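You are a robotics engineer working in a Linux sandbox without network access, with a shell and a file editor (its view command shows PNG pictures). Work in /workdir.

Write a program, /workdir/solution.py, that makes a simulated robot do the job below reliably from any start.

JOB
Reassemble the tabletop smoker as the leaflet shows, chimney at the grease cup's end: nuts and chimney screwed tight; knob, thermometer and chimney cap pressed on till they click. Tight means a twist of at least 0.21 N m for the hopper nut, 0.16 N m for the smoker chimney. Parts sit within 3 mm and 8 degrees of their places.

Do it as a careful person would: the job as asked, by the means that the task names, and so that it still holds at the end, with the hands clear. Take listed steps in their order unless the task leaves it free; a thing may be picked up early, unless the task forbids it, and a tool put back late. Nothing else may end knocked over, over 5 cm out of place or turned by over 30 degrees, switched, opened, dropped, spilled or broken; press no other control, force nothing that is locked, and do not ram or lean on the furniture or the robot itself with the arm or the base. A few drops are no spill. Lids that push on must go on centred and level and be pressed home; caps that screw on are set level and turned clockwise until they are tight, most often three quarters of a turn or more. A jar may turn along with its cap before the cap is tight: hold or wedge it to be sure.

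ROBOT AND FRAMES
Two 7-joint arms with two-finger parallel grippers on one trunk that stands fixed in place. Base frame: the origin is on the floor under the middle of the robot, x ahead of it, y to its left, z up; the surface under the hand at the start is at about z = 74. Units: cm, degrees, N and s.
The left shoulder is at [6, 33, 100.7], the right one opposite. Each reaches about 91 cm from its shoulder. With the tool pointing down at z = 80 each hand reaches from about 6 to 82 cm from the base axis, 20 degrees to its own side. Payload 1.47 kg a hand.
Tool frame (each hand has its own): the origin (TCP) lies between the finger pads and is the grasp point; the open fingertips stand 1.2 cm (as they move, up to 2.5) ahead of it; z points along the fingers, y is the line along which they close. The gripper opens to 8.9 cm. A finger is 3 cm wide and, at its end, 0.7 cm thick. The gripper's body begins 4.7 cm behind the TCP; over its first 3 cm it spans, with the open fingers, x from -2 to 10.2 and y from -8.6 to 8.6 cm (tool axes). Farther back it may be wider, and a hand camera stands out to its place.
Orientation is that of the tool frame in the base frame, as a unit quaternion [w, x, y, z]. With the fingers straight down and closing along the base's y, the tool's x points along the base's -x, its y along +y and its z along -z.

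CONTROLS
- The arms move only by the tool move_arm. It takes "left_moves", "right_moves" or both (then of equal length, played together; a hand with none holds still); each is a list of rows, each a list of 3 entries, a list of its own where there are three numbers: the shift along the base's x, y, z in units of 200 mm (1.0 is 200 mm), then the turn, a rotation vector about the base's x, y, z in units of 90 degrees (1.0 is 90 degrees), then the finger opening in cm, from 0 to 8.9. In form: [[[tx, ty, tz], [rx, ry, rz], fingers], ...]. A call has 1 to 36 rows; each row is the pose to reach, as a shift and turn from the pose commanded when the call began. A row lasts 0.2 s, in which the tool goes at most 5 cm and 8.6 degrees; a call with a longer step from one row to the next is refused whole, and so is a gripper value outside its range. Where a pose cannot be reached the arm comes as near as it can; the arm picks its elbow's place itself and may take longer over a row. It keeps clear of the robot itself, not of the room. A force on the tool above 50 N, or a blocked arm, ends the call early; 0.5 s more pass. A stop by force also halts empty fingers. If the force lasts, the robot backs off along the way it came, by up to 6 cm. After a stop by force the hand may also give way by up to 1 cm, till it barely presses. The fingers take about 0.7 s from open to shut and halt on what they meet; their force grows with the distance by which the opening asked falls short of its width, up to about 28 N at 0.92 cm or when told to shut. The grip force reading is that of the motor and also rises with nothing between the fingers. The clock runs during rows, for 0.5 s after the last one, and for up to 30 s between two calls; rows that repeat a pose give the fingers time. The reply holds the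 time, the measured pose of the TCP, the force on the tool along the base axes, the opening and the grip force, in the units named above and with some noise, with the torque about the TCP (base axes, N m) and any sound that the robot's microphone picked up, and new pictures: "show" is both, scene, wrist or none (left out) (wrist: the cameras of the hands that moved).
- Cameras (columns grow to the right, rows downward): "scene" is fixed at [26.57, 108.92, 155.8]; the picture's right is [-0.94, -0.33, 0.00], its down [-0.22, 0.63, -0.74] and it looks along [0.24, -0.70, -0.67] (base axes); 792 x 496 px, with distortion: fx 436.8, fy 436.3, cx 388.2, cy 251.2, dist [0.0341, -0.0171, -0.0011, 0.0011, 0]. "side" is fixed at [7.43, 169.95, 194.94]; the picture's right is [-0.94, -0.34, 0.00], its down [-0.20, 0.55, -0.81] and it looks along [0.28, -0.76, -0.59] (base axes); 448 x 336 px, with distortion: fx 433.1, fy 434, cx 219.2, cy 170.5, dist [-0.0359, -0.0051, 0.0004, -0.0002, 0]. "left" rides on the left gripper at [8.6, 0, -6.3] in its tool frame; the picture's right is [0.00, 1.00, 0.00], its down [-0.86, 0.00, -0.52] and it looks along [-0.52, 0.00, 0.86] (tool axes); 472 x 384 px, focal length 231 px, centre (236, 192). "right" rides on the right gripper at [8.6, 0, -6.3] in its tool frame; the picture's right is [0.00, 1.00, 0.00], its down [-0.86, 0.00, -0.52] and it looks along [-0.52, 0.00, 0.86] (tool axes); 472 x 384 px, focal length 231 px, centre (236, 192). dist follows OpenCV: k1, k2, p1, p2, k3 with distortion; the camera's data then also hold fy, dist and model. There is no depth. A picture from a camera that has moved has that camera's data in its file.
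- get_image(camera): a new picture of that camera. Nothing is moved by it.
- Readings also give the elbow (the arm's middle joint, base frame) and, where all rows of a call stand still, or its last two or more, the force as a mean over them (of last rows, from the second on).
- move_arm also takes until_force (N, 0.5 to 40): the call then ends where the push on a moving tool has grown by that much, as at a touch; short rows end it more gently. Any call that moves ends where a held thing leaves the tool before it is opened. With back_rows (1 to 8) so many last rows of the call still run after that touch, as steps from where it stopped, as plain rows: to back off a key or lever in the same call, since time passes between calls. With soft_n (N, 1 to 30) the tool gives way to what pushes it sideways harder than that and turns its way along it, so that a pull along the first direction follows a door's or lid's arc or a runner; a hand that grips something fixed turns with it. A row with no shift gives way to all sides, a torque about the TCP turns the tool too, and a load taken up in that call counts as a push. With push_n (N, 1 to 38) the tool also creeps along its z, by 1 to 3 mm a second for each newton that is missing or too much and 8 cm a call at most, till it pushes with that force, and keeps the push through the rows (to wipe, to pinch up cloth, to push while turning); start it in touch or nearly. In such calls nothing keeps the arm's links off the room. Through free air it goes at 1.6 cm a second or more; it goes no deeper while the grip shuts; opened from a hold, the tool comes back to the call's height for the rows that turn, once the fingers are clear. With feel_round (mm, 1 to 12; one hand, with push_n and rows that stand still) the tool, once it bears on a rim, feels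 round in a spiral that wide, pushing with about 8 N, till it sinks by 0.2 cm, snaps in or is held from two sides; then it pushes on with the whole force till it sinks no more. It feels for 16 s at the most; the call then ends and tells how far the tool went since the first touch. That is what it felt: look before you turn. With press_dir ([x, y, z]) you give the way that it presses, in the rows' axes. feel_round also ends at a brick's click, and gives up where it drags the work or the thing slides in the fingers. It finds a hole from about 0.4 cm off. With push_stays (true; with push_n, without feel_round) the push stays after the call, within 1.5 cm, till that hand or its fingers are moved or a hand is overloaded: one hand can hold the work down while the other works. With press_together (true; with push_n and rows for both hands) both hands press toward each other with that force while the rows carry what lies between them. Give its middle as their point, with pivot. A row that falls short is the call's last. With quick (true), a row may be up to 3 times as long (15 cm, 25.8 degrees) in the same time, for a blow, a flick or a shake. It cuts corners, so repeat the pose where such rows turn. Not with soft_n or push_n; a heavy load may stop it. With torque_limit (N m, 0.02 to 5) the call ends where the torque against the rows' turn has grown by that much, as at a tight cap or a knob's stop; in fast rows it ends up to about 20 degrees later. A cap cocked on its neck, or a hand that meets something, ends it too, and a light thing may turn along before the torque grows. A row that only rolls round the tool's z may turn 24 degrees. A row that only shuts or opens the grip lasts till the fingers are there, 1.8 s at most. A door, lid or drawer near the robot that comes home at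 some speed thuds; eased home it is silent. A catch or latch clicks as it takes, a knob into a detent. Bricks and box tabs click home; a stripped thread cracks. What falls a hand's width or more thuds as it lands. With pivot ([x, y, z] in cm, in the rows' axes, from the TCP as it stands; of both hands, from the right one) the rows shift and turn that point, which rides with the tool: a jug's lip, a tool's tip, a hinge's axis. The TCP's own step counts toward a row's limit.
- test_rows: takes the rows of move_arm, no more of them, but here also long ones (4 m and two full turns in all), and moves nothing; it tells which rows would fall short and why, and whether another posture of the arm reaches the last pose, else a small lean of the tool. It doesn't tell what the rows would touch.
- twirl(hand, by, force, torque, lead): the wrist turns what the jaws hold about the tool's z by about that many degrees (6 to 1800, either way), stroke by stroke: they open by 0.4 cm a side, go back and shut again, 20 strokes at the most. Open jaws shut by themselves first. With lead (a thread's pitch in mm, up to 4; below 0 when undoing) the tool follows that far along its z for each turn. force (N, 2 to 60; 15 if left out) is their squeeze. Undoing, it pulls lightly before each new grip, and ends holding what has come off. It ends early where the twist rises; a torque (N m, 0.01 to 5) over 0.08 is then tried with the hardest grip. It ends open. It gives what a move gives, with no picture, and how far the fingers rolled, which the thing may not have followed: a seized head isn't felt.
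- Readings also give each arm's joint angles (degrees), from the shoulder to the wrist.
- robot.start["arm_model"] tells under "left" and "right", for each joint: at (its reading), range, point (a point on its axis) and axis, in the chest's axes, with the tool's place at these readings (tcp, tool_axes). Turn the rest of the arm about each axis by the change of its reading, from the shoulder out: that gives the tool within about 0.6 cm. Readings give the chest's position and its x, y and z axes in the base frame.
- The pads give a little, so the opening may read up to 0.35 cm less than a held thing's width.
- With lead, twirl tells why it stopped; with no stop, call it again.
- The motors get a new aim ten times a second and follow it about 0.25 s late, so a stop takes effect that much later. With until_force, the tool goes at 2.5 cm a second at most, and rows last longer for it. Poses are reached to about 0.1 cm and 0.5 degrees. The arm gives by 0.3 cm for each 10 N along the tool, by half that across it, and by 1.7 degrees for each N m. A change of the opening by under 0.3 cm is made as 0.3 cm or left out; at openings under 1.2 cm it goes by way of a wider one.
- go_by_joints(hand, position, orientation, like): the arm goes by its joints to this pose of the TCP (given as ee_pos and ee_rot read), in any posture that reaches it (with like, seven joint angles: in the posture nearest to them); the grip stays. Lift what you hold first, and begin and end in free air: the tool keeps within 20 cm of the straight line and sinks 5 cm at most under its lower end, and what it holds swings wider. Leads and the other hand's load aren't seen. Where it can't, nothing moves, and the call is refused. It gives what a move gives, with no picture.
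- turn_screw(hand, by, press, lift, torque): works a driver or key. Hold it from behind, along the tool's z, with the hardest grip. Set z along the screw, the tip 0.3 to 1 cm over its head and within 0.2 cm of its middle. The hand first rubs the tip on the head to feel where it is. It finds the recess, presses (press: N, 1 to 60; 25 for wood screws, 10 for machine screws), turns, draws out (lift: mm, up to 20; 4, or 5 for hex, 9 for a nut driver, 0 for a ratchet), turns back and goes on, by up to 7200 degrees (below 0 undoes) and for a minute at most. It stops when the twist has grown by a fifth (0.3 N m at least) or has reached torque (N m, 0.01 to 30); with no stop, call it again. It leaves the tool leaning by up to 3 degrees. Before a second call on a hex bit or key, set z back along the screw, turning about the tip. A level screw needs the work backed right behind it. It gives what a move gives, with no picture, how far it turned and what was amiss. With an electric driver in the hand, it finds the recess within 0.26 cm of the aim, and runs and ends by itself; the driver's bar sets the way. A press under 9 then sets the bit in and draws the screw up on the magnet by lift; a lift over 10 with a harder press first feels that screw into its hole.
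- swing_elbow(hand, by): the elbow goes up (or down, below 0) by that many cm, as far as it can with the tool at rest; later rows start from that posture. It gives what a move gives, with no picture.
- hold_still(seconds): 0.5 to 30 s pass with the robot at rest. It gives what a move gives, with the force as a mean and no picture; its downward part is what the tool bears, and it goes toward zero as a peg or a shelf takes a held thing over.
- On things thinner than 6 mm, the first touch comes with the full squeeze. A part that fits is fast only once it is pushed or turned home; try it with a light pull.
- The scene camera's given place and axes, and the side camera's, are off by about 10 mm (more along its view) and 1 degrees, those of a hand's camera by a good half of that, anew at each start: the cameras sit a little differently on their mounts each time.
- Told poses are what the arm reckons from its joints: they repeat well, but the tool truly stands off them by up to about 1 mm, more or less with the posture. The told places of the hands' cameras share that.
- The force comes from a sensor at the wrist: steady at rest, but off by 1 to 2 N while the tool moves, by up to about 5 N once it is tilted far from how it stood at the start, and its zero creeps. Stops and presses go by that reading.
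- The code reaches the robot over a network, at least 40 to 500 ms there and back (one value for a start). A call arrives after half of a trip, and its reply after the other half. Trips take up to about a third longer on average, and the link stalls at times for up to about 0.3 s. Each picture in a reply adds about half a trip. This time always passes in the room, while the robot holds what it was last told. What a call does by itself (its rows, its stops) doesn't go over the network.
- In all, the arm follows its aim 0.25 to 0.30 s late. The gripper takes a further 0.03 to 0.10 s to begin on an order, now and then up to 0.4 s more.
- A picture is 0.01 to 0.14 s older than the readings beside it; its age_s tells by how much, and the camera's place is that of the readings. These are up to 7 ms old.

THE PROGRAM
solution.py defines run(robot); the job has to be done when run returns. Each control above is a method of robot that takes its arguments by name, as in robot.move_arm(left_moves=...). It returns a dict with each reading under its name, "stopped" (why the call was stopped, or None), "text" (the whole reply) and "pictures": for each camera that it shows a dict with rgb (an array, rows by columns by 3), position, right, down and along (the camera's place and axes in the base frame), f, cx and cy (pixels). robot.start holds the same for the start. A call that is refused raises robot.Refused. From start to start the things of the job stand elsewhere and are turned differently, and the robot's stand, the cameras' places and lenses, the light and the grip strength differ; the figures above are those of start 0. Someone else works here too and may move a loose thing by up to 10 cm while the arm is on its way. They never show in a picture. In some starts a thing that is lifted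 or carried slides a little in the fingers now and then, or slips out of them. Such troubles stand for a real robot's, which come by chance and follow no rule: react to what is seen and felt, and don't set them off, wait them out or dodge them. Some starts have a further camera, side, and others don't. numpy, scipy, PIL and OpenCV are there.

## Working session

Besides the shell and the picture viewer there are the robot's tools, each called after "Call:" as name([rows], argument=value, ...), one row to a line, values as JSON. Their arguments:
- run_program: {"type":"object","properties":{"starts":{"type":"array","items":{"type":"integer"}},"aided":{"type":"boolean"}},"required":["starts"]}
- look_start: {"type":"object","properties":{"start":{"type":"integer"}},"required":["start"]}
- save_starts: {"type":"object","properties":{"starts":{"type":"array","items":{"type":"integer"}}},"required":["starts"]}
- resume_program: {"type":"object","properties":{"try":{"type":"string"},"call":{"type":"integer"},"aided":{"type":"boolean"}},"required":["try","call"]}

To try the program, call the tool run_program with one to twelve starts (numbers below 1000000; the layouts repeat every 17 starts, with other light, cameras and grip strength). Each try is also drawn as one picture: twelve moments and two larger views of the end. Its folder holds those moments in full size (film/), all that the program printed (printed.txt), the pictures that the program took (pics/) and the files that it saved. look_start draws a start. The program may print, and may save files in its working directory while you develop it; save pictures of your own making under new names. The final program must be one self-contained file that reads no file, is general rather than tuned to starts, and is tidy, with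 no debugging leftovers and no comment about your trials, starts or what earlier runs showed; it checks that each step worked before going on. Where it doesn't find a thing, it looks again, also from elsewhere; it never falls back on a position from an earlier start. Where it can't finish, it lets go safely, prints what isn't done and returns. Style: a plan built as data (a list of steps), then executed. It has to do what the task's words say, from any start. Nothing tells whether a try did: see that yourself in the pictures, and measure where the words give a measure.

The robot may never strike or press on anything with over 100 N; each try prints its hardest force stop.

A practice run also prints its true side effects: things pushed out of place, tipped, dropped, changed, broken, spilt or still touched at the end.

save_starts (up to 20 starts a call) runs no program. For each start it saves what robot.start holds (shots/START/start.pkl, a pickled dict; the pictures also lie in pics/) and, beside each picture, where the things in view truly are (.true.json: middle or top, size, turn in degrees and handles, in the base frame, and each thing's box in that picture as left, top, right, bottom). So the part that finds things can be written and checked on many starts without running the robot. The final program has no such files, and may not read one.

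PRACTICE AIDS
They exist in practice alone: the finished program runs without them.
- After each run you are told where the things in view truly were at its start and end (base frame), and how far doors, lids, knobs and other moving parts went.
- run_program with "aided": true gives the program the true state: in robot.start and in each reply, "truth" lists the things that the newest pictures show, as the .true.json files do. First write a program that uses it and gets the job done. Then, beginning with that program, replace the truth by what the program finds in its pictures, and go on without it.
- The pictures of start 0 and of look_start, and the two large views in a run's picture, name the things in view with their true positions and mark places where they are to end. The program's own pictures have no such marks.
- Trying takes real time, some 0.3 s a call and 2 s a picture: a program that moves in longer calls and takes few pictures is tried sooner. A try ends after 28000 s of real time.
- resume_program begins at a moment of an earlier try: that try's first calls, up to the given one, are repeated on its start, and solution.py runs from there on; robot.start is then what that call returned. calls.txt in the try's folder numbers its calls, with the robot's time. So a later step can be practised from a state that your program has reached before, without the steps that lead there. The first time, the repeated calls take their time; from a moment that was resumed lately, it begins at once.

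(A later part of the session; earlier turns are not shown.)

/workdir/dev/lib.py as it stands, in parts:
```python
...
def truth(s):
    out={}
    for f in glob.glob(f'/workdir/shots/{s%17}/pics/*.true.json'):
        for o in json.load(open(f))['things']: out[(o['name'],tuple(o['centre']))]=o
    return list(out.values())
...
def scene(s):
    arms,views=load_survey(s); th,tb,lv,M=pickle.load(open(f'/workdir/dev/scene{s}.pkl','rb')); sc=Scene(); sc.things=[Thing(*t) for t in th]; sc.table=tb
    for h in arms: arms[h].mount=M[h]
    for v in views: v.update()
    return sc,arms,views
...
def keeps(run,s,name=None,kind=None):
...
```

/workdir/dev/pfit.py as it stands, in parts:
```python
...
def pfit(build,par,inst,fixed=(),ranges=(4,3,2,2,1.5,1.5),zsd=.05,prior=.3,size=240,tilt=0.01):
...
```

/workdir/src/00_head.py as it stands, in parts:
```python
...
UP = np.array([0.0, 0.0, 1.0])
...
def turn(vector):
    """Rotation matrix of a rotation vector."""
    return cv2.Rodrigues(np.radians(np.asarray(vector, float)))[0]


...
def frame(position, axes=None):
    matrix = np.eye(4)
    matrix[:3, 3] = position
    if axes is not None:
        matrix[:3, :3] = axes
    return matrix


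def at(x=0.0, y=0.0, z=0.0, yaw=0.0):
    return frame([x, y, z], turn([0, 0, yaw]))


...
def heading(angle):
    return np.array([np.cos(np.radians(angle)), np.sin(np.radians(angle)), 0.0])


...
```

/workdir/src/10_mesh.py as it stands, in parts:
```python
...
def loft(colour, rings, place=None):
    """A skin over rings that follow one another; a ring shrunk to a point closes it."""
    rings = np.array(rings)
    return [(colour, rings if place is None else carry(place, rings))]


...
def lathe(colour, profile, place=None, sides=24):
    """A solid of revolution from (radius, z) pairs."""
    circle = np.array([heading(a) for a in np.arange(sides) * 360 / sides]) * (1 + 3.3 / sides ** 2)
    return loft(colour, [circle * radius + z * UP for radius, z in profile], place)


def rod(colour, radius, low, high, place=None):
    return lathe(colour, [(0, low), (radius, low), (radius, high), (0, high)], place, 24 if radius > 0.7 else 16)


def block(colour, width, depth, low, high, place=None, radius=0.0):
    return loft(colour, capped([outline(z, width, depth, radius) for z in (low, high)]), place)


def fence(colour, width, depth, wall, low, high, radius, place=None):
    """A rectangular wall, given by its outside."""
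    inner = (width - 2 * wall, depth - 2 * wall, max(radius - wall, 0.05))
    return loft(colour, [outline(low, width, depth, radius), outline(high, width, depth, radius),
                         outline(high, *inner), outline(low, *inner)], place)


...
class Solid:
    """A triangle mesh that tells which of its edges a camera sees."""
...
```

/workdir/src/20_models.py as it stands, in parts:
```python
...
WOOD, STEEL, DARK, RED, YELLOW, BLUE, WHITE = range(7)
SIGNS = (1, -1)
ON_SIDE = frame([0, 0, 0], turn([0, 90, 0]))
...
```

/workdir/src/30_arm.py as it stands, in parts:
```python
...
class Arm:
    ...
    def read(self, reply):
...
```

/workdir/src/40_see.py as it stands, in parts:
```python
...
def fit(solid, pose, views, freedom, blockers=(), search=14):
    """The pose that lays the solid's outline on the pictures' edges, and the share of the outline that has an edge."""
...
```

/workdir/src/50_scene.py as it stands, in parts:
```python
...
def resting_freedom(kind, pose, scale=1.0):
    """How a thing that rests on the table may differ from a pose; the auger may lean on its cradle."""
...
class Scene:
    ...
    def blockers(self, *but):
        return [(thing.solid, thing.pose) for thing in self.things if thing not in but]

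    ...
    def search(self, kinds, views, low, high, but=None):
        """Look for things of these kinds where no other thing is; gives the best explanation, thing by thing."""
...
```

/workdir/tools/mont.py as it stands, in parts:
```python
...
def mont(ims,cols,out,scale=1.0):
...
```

Call:
resume_program(try="012_start10", call=194)

```text
start 10: the program ran to its end; ended at 888 s after 112 calls; force stops 0; side effects: none; picture: runs/013_start10/film.png
truly, at the start (base frame, cm): pellet auger middle [32.6, -7.6, 75.6], turned -31.0 degrees; auger motor middle [38.4, 10.6, 76.3], turned 163.0 degrees; draft fan middle [36.8, 3.2, 76.8], turned -135.0 degrees; small pellet hopper middle [47.8, -23.7, 78.5], turned -90.0 degrees; hopper guard middle [54.8, -37.1, 75.2], turned -89.0 degrees; hopper cover middle [44.0, -36.7, 75.5], turned -93.0 degrees; fire pot middle [37.2, 37.7, 75.8], turned 65.0 degrees; burn plate middle [30.6, 29.5, 76.0], turned -4.0 degrees; heat baffle middle [34.0, 51.2, 77.1], turned -84.0 degrees; small drip pan middle [50.3, 56.2, 74.9], turned -95.0 degrees; half grate middle [74.4, -26.4, 75.2], turned -89.0 degrees; half grate middle [71.8, -46.1, 75.2], turned -133.0 degrees; grease cup middle [37.8, 20.5, 76.4], turned -114.0 degrees; smoker hood middle [78.0, 53.6, 79.5], turned 10.0 degrees; control knob middle [31.9, -42.2, 74.9], turned 60.0 degrees; hopper nut middle [32.2, -20.5, 74.7], turned -155.0 degrees
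truly, at the end (base frame, cm): pellet auger middle [54.9, -0.6, 79.9], turned 90.0 degrees; auger motor middle [55.1, -9.2, 83.3], turned 90.0 degrees; draft fan middle [63.2, -9.4, 83.8], turned -90.0 degrees; small pellet hopper middle [54.9, -0.4, 85.9], turned -90.0 degrees; hopper guard middle [54.8, -37.1, 75.2], turned -89.0 degrees; hopper cover middle [44.0, -36.7, 75.5], turned -93.0 degrees; fire pot middle [37.2, 37.7, 75.8], turned 65.0 degrees; burn plate middle [30.6, 29.5, 76.0], turned -4.0 degrees; heat baffle middle [34.0, 51.2, 77.1], turned -84.0 degrees; small drip pan middle [50.3, 56.2, 74.9], turned -95.0 degrees; half grate middle [74.4, -26.4, 75.2], turned -89.0 degrees; half grate middle [71.8, -46.1, 75.2], turned -133.0 degrees; grease cup middle [37.8, 20.5, 76.4], turned -114.0 degrees; smoker hood middle [78.0, 53.6, 79.5], turned 10.0 degrees; hopper nut middle [64.2, -0.5, 89.2], turned -110.0 degrees; hopper nut middle [45.8, -0.5, 89.2], turned 119.0 degrees
real 599 cpu 1
```

```bash
cd /workdir; grep "^#" runs/013_start10/log.txt | cut -c1-150 | sed 's/the commanded.*//' ; grep -E "swing|go_by" runs/013_start10/log.txt | cut -c1-60; tail -8 runs/013_start10/log.txt | cut -c1-70 | grep -v "^#"
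```

```text
# gripped 2.83 [ 0.35  0.4  -3.69] [ 0.04 -0.05  0.02] [45.79 -0.51 91.38]
# stroke 0 True roll -120 [ 0.4  0.5 -6.6] [0.06 0.   0.03] tq 0.03 z 91.31 None
# gripped 2.83 [-1.02 -1.37 -0.45] [ 0.06 -0.05  0.03] [45.81 -0.52 91.32]
# stroke 1 True roll -120 [ 1.6 -2.3 -0.4] [ 0.03 -0.04  0.05] tq 0.05 z 91.23 None
# gripped 2.83 [ 0.38  1.04 -0.68] [ 0.13 -0.02 -0.01] [45.82 -0.53 91.25]
# stroke 2 True roll -120 [ 0.2  0.9 -2.5] [ 0.04 -0.05  0.05] tq 0.05 z 91.15 None
# gripped 2.83 [ 1.33 -2.04 -0.42] [ 0.06 -0.06  0.05] [45.86 -0.56 91.14]
# stroke 3 False roll 109 [-0.3 -0.2 -0.6] [ 0.05 -0.08 -0.16] tq -0.16 z 91.14 stopped in row 3 (right hand): the torque grew by the amount asked; th
#    creep roll 107.5 [-0.1  -0.33 -0.32] [ 0.02 -0.04  0.27] tq 0.27 2.81
#    creep roll 105.7 [ 0.03 -0.48 -0.32] [ 0.11 -0.15  0.25] tq 0.25 2.81
#    creep roll 103.6 [ 0.08 -0.41 -0.38] [ 0.07 -0.09  0.31] tq 0.31 2.81
#    creep roll 101.6 [-0.03 -0.55 -0.4 ] [0.02 0.03 0.34] tq 0.34 2.81
#    creep roll 99.6 [-0.03 -0.46 -0.35] [ 0.08 -0.15  0.37] tq 0.37 2.83
#    creep roll 97.7 [-0.68  0.77 -0.51] [0.05 0.11 0.27] tq 0.27 2.83
#    creep roll 95.8 [-1.41  1.8  -0.51] [ 0.08 -0.01  0.25] tq 0.25 2.83
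#    creep roll 93.4 [ 0.14  0.46 -0.46] [ 0.1  -0.07  0.21] tq 0.21 2.88
#    creep roll 91.6 [-0.2  -0.13 -0.64] [0.05 0.05 0.21] tq 0.21 2.88
#    creep roll 89.4 [ 0.   -0.18 -0.63] [ 0.07 -0.03  0.13] tq 0.13 2.88
#    creep roll 87.5 [ 0.09  0.16 -1.38] [0.06 0.05 0.15] tq 0.15 2.88
#    creep roll 85.4 [ 0.43  0.05 -3.86] [ 0.06 -0.02  0.18] tq 0.18 2.88
# lean [  9.74902629 -17.46300336   0.        ] 3.773686839135761e-05
# aside 1.006369251242374 [23.1 23.   7.4 88.3 -3.7 49.3  2.2]
# aside 1.0173176408629372 [23.1 22.9  7.4 88.5 -3.8 49.2  2.1]
# gripped 2.88 [-2.25 -2.09  0.23] [ 0.06 -0.07  0.  ] [64.13 -0.88 92.  ]
# stroke 0 True roll -48 [ 1.4 -2.8  1.8] [ 0.11 -0.08  0.04] tq 0.04 z 91.99 None
# gripped 2.88 [-1.12 -2.36  1.89] [0.06 0.02 0.  ] [64.12 -0.9  91.91]
# stroke 1 True roll -48 [ 0.5 -2.5  2. ] [ 0.07 -0.06  0.05] tq 0.06 z 91.88 None
# gripped 2.88 [-2.51 -0.08 -0.54] [0.08 0.01 0.03] [64.12 -0.82 91.84]
# stroke 2 True roll -48 [-1.6  0.9 -0.8] [ 0.06 -0.05  0.02] tq 0.02 z 91.83 None
# gripped 2.83 [-1.1  -0.09  1.99] [0.12 0.   0.03] [64.13 -0.86 91.86]
# stroke 3 True roll -48 [-0.1  0.3  2. ] [ 0.08 -0.04  0.06] tq 0.06 z 91.82 None
# gripped 2.83 [ 2.06 -1.76 -0.52] [ 0.06  0.05 -0.03] [64.13 -0.86 91.79]
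# stroke 4 True roll -48 [ 1.3 -2.8 -0.3] [ 0.1  -0.04  0.05] tq 0.06 z 91.78 None
# gripped 2.88 [-2.19 -2.89  0.19] [ 0.07 -0.1   0.01] [64.13 -0.86 91.77]
# stroke 5 True roll -48 [ 1.  -2.  -0.5] [-0.03 -0.01  0.02] tq 0.03 z 91.73 None
# gripped 2.88 [-2.49 -2.03  0.23] [ 0.01 -0.09  0.02] [64.14 -0.92 91.68]
# stroke 6 True roll -48 [-2.6 -2.9 -0.8] [0.15 0.   0.05] tq 0.06 z 91.67 None
# gripped 2.83 [ 0.15 -0.05 -0.49] [ 0.01 -0.13  0.05] [64.12 -0.87 91.71]
# stroke 7 False roll -2 [ 0.3  0.7 -0.5] [ 0.18 -0.08 -0.11] tq -0.11 z 91.68 stopped in row 9 (right hand): the torque grew by the amount asked; the
#    creep roll -3.9 [ 0.59 -0.73 -0.48] [-0.01 -0.11  0.26] tq 0.26 2.81
#    creep roll -5.6 [ 0.56 -0.3  -0.56] [ 0.   -0.13  0.31] tq 0.31 2.83
#    creep roll -7.7 [ 0.53 -1.1  -0.57] [-0.03 -0.11  0.32] tq 0.32 2.83
#    creep roll -9.9 [ 0.19 -0.73 -0.52] [ 0.13 -0.07  0.3 ] tq 0.30 2.83
#    creep roll -11.8 [ 0.49 -1.18 -0.65] [ 0.03 -0.09  0.28] tq 0.28 2.88
#    creep roll -13.6 [ 0.25 -0.43 -0.63] [ 0.01 -0.06  0.27] tq 0.27 2.88
#    creep roll -16.0 [ 0.56 -1.15 -0.59] [ 0.07 -0.02  0.19] tq 0.19 2.88
#    creep roll -17.6 [ 0.22 -0.46 -0.65] [ 0.06 -0.04  0.2 ] tq 0.20 2.88
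#    creep roll -20.2 [ 0.48 -1.14 -0.68] [ 0.18 -0.02  0.15] tq 0.15 2.88
#    creep roll -21.8 [ 0.38 -0.78 -0.5 ] [ 0.   -0.02  0.19] tq 0.19 2.88
#    creep roll -24.0 [ 0.13 -0.8  -0.61] [ 0.12 -0.04  0.11] tq 0.11 2.88
#    creep roll -25.9 [ 0.18 -1.17 -0.67] [0.12 0.   0.11] tq 0.11 2.88
# press 10 0.02714418839046573 [ 0.  -0.3  0.2] False
# press 20 0.037144188390470845 [-0.5 -0.8  1.2] False
# press 30 -0.10285581160952972 [-0.8 -1.   2.8] True
# press 38 -0.0828558116095337 [-0.6 -0.9  0.9] True
# [ 19.8  -0.2   9.6 105.7   0.5  74.4 -90.3] [ 29.41079216  -0.2          0.         105.7          0.          74.4        -90.3       ]
# [ 19.8  -0.1   9.6 105.5   0.5  74.6 -90.3]
# aside 4.031304075574135 [-23.9 -24.3 -16.7 127.5  -6.9  76.  -17.2]
# aside 4.0391290711207715 [-23.8 -24.3 -16.7 127.5  -6.9  76.  -17.4]
# [-38.4 -23.1  -4.7 127.5  -1.8  75.6 -22.2]
42 [216] swing_elbow {'hand': 'right', 'by': 20} time_s: 739
109 [590] go_by_joints {'hand': 'right', 'position': [47.56,
111 [596] swing_elbow {'hand': 'right', 'by': 20} time_s: 88
112 [599] go_by_joints {'hand': 'right', 'position': [31.93,
109 [590] go_by_joints {'hand': 'right', 'position': [47.56, -9.31, 10
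110 [595] move_arm {'right_moves': 10, 'quick': True} time_s: 885.5 | 
111 [596] swing_elbow {'hand': 'right', 'by': 20} time_s: 886.8 | ee_p
112 [599] go_by_joints {'hand': 'right', 'position': [31.93, -58.0, 10
```

```bash
cd /workdir; python - <<'E'
from dev.lib import *
import re
np.set_printoptions(suppress=True,precision=2)
for s in (0,1,9,10):
    T=open(f'/workdir/runs/012_start{s}/log.txt').read().split('\n')
    i=[k for k,l in enumerate(T) if l.startswith('# SEAT chimney')][0]
    for l in T[i-1:i+9]:
        if l[0]=='#': continue
        m=re.search(r'(\w+) \{.*ee_pos: (\[.*?\]) \| wrist_force: (\[.*?\])',l); print(s,m[1],m[2],m[3],re.findall(r'rolled: \S+|first touch: .*?\]',l))
for s in (0,1,4,5,9,10):
    T=open(f'/workdir/runs/012_start{s}/log.txt').read().split('\n')
    for k,l in enumerate(T):
        if l.startswith('# relocate'):
            j=max(j for j in range(k) if T[j].startswith('# take'))
            why=[re.sub(r'.*\| (stopped[^|]*).*',r'\1',x)[:50] if x[0]!='#' else x[:20] for x in T[j+1:j+7] if 'stopped in' in x or x.startswith('# gap')]
            if s!=1: print(s,T[j][7:62],why,re.sub(r'(\.\d\d)\d+',r'\1',l)[11:80])
E
```

```text
0 move_arm [60.08, 28.25, 101.33] [-0.1, -0.4, -0.3] []
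0 move_arm [59.64, 28.02, 100.95] [4.0, 1.4, 7.0] ['first touch: [-0.47, -0.28, -0.35]']
0 twirl [59.77, 28.27, 100.65] [-0.2, -0.1, -0.5] ['rolled: 720.0']
0 twirl [59.65, 28.24, 100.51] [0.0, 0.3, -0.5] ['rolled: 310.0']
0 move_arm [59.65, 28.24, 100.5] [-0.2, 0.2, -0.4] []
0 move_arm [59.63, 28.19, 103.02] [-0.4, 0.2, -0.6] []
1 move_arm [56.02, 23.17, 101.28] [0.4, -0.8, 0.7] []
1 move_arm [56.09, 23.21, 100.76] [1.8, 1.2, 7.6] ['first touch: [0.02, -0.03, -0.5]']
1 twirl [55.33, 22.65, 100.47] [0.0, -1.1, 0.3] ['rolled: 190.0']
1 twirl [55.33, 22.66, 100.47] [-0.1, -1.0, 0.1] ['rolled: 0.0']
1 move_arm [55.33, 22.65, 100.47] [0.1, -1.0, 0.4] []
1 move_arm [55.33, 22.7, 103.02] [0.0, -0.9, -0.1] []
9 move_arm [55.94, 23.33, 100.87] [-0.3, -0.5, -0.4] []
9 move_arm [55.71, 23.07, 100.66] [4.7, 1.6, 5.7] ['first touch: [-0.24, -0.28, -0.2]']
9 twirl [55.49, 23.12, 100.23] [0.0, -0.9, -0.8] ['rolled: 720.0']
9 twirl [55.6, 23.15, 100.21] [-0.5, -1.0, -0.4] ['rolled: 341.0']
9 move_arm [55.6, 23.15, 100.21] [-0.3, -1.1, -0.4] []
9 move_arm [55.59, 23.16, 102.71] [-0.4, -1.0, -0.7] []
10 move_arm [56.24, 28.11, 100.63] [0.4, 0.8, 0.2] []
10 move_arm [56.22, 28.18, 100.39] [-0.4, -1.3, 7.5] ['first touch: [0.0, 0.08, -0.21]']
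10 twirl [55.96, 28.13, 100.05] [0.5, 0.5, 0.0] ['rolled: 720.0']
10 twirl [56.04, 28.24, 99.88] [0.3, 0.1, 0.1] ['rolled: 320.0']
10 move_arm [56.04, 28.24, 99.87] [0.1, 0.5, 0.5] []
10 move_arm [56.02, 28.25, 102.37] [0.5, 0.3, -0.2] []
0 cover right tilt 10 cost 0.8 edges 0.89 colour 0.95 mov ['stopped in row 9 (right hand): the force on the to'] cover [(0.86, array([0.00, 0.01, 0.09]))]
0 baffle left tilt 0 cost 0.4 edges 0.61 colour 0.91 move ['stopped in row 9 (left hand): the force on the too'] baffle [(0.52, array([ 0.08, -0.06,  0.11]))]
0 grate right tilt 10 cost 3.0 edges 0.72 colour 0.95 mov ['stopped in row 9 (right hand): the force on the to'] grate [(0.72, array([-0.00, -0.03, -0.07]))]
4 hood left tilt 31 cost 2.9 edges 0.70 colour 0.85 moved ['stopped in row 6 (left hand): the force on the too'] hood [(0.75, array([0.07 , 0.06, 0.02 ]))]
5 cover right tilt 0 cost 0.2 edges 0.78 colour 0.94 move ['stopped in row 9 (right hand): the force on the to'] cover [(0.76, array([ 0.01, -0.00,  0.12]))]
9 cover right tilt 0 cost 0.3 edges 0.86 colour 0.94 move ['# gap 1.05 of 2.36 f'] cover [(0.81, array([ 8.27, -0.06 ,  0.22]))]
9 grate right tilt 10 cost 1.3 edges 0.76 colour 0.90 mov ['stopped in row 9 (right hand): the force on the to'] grate [(0.75, array([-0.00, -0.02, -0.03]))]
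9 thermometer left tilt 20 cost 4.3 edges 0.74 colour 0.7 ['# gap 4.22 of 3.86 f'] thermometer [(0.64, array([-0.08, -0.09,  0.06]))]
9 thermometer left tilt 20 cost 4.2 edges 0.73 colour 0.7 ['# gap 4.22 of 3.86 f'] thermometer [(0.63, array([-0.10 , -0.06,  0.04]))]
9 thermometer left tilt 20 cost 4.2 edges 0.70 colour 0.7 ['# gap 4.22 of 3.86 f'] thermometer [(0.63, array([-0.08, -0.07,  0.06]))]
9 thermometer left tilt 20 cost 7.1 edges 0.73 colour 0.7 ['stopped in row 2 (left hand): the force on the too', '# gap 4.22 of 3.86 f'] thermometer [(0.62, array([-0.08,  0.00  ,  0.08]))]
9 thermometer left tilt 20 cost 7.1 edges 0.73 colour 0.7 ['# gap 4.22 of 3.86 f'] thermometer [(0.63, array([-0.08,  0.02,  0.00]))]
9 thermometer left tilt 20 cost 7.0 edges 0.70 colour 0.7 ['stopped in row 6 (left hand): the force on the too'] thermometer [(0.64, array([ 0.00, -0.02,  0.07]))]
```

```bash
cd /workdir; cat > dev/t.py <<'E'
from dev.pfit import *
def sm(W,D,H,wall,deck,L,DW,DI,sx,sy,sh,st,mx,mw,md,mh,fx,fy,fw,fd,fh,kx,ky,kh,cx,cr,ch,pr,ph,ax,ah,ay,ry,rz,px,pz,fl,gy,gz):
    skins = fence(DARK, W, D, wall, 2.28, H, 1.17) + block(DARK, 26.5, 18.5, 2.3, fl, radius=1.17)
    for k in SIGNS:
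        skins += block(STEEL, 24.7, 8.95-ry, rz-.3, rz, at(0, k * (8.95+ry)/2))
        skins += block(STEEL, 12.95-px, 12, pz-.3, pz, at(k * (12.95+px)/2))
        skins += block(STEEL, 13.14, 0.34, fl, gz, at(0, k * gy))
        skins += block(DARK, L-13.35, DW-DI, 2.3, deck, at((L+13.35)/2, k * (DW+DI)/2))
        skins += lathe(STEEL, [(0.68, deck), (0.68, sh), (0.4, sh), (0.4, st-.2), (0.25, st), (0, st)], at(sx, k * sy), 16)
        skins += block(STEEL, 0.6, 1.55, 4, 5.4, at(19.5 + k * ax))
        for j in SIGNS:
            skins += block(STEEL, 0.34, 1.4, fl, gz, at(j * 6.4, k * 4.54))
            skins += block(STEEL, 0.6, 0.45, 4, ah, at(19.5 + k * ax, j*ay))
    skins += block(DARK, 1.09, 2*DI, 2.3, deck, at(13.9)) + block(DARK, L-24.55, 2*DI, 2.3, deck, at((L+24.55)/2))
    skins += block(DARK, 10.1, 6.1, 2.3, 4, at(19.5))
    skins += lathe(DARK, [(pr, fl), (pr, ph), (pr-.27, ph), (pr-.27, fl)])
    skins += fence(STEEL, mw, md, 0.25, deck, mh, 0.5, at(mx))
    skins += fence(STEEL, fw, fd, 0.25, deck, fh, 0.5, at(fx, fy))
    skins += rod(STEEL, 0.27, deck, kh, at(kx, ky))
    return skins + lathe(DARK, [(0, 2.37), (cr, 2.37), (cr, ch), (cr-.3, ch), (cr-.3, 2.7), (0, 2.7)], at(cx))
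par=dict(W=26.6,D=18.6,H=13.4,wall=.35,deck=6.95,L=31.75,DW=10.72,DI=3.05,sx=19.5,sy=9.2,sh=13.9,st=16.2,mx=28.3,mw=5.45,md=5.85,mh=7.95,fx=28.25,fy=8.25,fw=6.3,fd=2.85,fh=8.2,kx=28.3,ky=-7.3,kh=8.05,cx=-16.8,cr=2.7,ch=4.55,pr=3.2,ph=3.5,ax=4.52,ah=6.65,ay=1,ry=8.2,rz=11.6,px=11.78,pz=9.45,fl=2.95,gy=5.41,gz=3.55)
I=[]
for s,(x,y) in {1:(55,14),4:(55,14),9:(55,14),10:(55,19),5:(50,19)}.items():
    for K in keeps('012',s,'seat'):
        if K.host.kind!='smoker' or K.thing.kind in('nut','hood','grate','pan'): continue
        B=K.scene.blockers(K.thing,K.host)+[(K.thing.solid,v.tool@K.hold) for v in K.views]
        I.append([at(x,y,74,-90),K.views,B,s,K.thing.kind])
ims=pfit(sm,par,I,size=470,zsd=.04,ranges=(4,3,2,1.5,1.5))
S=Solid(sm(**par))
print([(i[3],i[4],(i[0][:3,3]-np.round(i[0][:3,3])).round(2).tolist()) for i in I[::4]])
mont([ims[k] for k in (8,9,10,11,12,13)],3,'v/a.png')
E
time python -m dev.t | sed 's/ dz .*//' | grep -v '^ *[-0-9. ]*\]*$'
```

```text
n 38 rms 0.34 edge 0.65 W=26.63 D=18.62 H=13.46 wall=0.37 deck=6.87 L=31.74 DW=10.74 DI=3.06 sx=19.50 sy=9.19 sh=13.87 st=16.24 mx=28.29 mw=5.43 md=5.83 mh=7.95 fx=28.28 fy=8.17 fw=6.42 fd=2.79 fh=8.17 kx=28.32 ky=-7.34? kh=8.05? cx=-16.79 cr=2.70 ch=4.53? pr=3.12 ph=3.50 ax=4.50 ah=6.65 ay=0.99 ry=8.22 rz=11.58 px=11.86 pz=9.49 fl=3.60 gy=5.40 gz=3.62
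[(1, 'knob', [0.08, -0.01, -0.01]), (1, 'cup', [0.04, -0.04, 0.02]), (4, 'fan', [0.1, 0.06, 0.01]), (4, 'cup', [0.01, 0.0, 0.01]), (9, 'fan', [0.0, 0.04, -0.0]), (9, 'cup', [-0.03, 0.09, 0.06]), (10, 'fan', [-0.05, -0.08, -0.01]), (10, 'cup', [0.03, -0.04, 0.03]), (5, 'fan', [0.07, -0.03, -0.0]), (5, 'cup', [0.06, 0.0, -0.01])]
real	0m26.339s
user	0m43.203s
sys	0m6.094s
```

View /workdir/v/a.png

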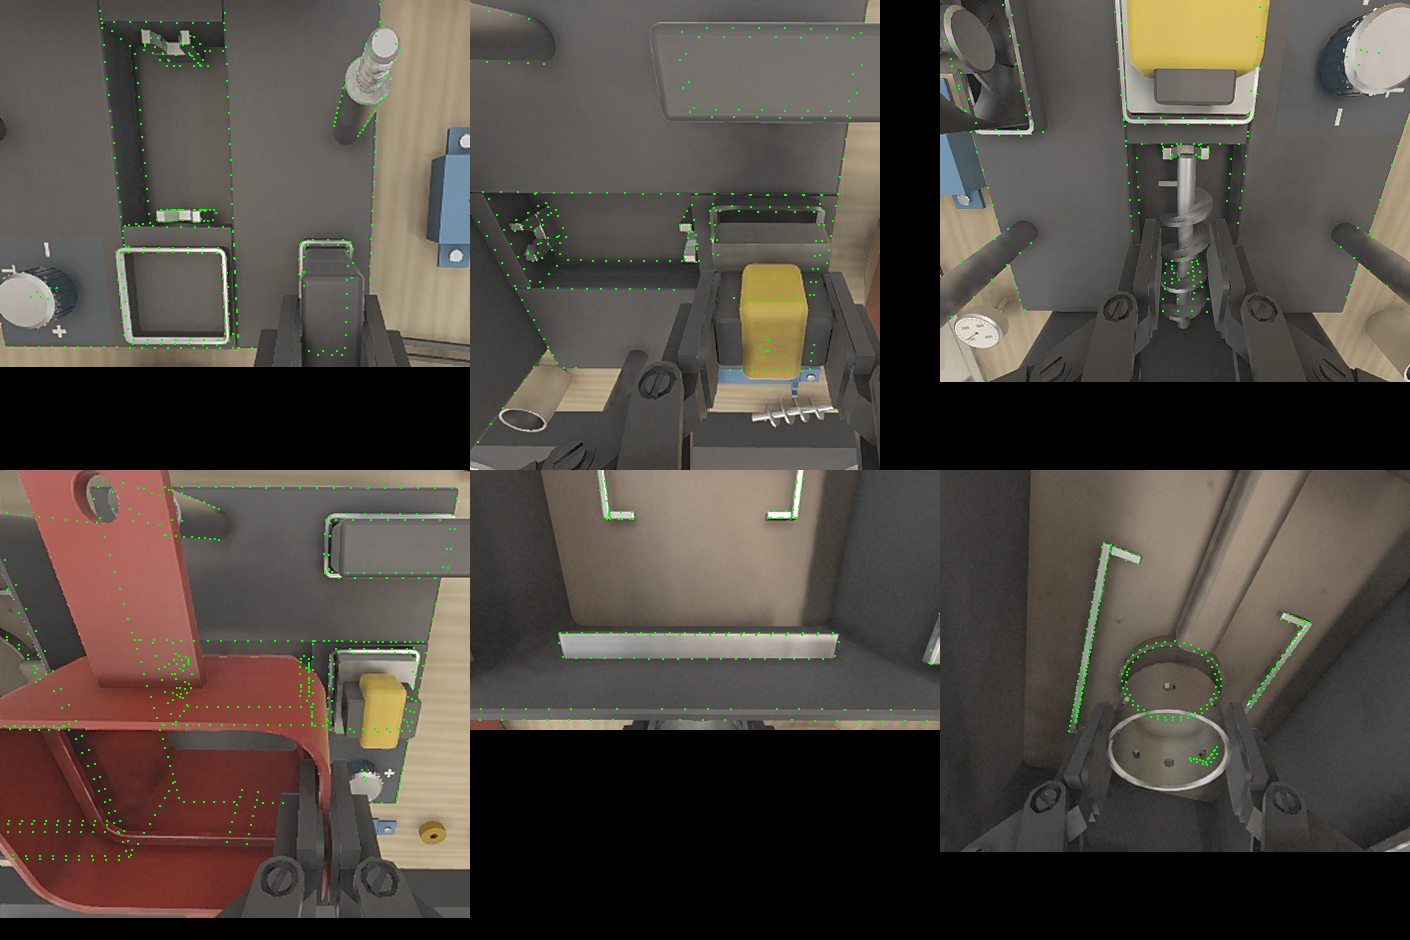

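```bash
cd /workdir; cat > dev/t.py <<'E'
from dev.pfit import *
def ag(r,L,R,t,k,f0,f1):
    section = [(r-.02, t), (R, t), (R, -t), (r-.02, -t)]
    flight = [[q * heading(z * k*100) + (z + dz) * UP for q, dz in section] for z in np.linspace(-f0, f1, 57)]
    return rod(STEEL, r, -L, L, ON_SIDE) + loft(STEEL, flight, ON_SIDE)
I=[]
for s in (1,4,5,9,10):
    for K in keeps('012',s,'take','auger'):
        S=K.thing.solid; B=K.scene.blockers(K.thing); best=[]
        for dx in (-1.8,-.9,0,.9,1.8):
          for roll in (0,120,240):
            p=K.thing.pose@frame([dx,0,0],turn([roll,0,0]))
            for _ in range(2): p,e=fit(S,p,K.views,resting_freedom('auger',p),B)
            best.append((e,p))
        e,p=max(best,key=lambda b:b[0]); I.append([p,K.views,B,s,'take'])
        o=[o for o in truth(s) if 'auger'==KIND[o['name']]][0]
        print(s,'%.2f'%e,np.round(sorted([b[0] for b in best])[::-1][:8],2),(p[:3,3]-o['centre']).round(2),o['centre'][2],o['tilt'],np.degrees(np.arcsin(p[2,0])).round(1))
ims=pfit(ag,dict(r=.33,L=4.95,R=1.25,t=.11,k=2,f0=3.8,f1=3.8),I,size=450,zsd=.3,tilt=30)
for i in I:
    o=[o for o in truth(i[3]) if 'auger'==KIND[o['name']]][0]; print((i[0][:3,3]-o['centre']).round(2))
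mont(ims,8,'v/a.png')
E
time python -m dev.t
```

```text
1 0.49 [0.49 0.48 0.48 0.48 0.46 0.45 0.44 0.43] [0.04 0.06 0.04] 75.2 0 -0.1
4 0.62 [0.62 0.61 0.6  0.58 0.58 0.56 0.54 0.52] [0.13 0.04 0.03] 75.2 0 0.1
5 0.57 [0.57 0.57 0.57 0.57 0.56 0.55 0.55 0.53] [-0.1  -0.25 -0.15] 75.5 7 -4.0
9 0.68 [0.68 0.68 0.68 0.67 0.66 0.65 0.63 0.62] [ 0.03  0.37 -0.08] 76.0 0 -0.2
10 0.70 [0.7  0.69 0.67 0.67 0.66 0.63 0.63 0.61] [ 0.02 -0.09 -0.03] 75.6 11 0.3
n 5 rms 0.32 edge 0.62 r=0.25 L=4.86 R=1.23 t=0.11 k=2.00 f0=3.83 f1=3.81 dz [0.03 0.02 0.03 0.02 0.03]
[0.04 0.05 0.07]
[0.19 0.1  0.05]
[-0.1  -0.23 -0.11]
[ 0.05  0.38 -0.06]
[ 0.04 -0.05 -0.01]
real	0m8.378s
user	0m16.246s
sys	0m0.104s
```

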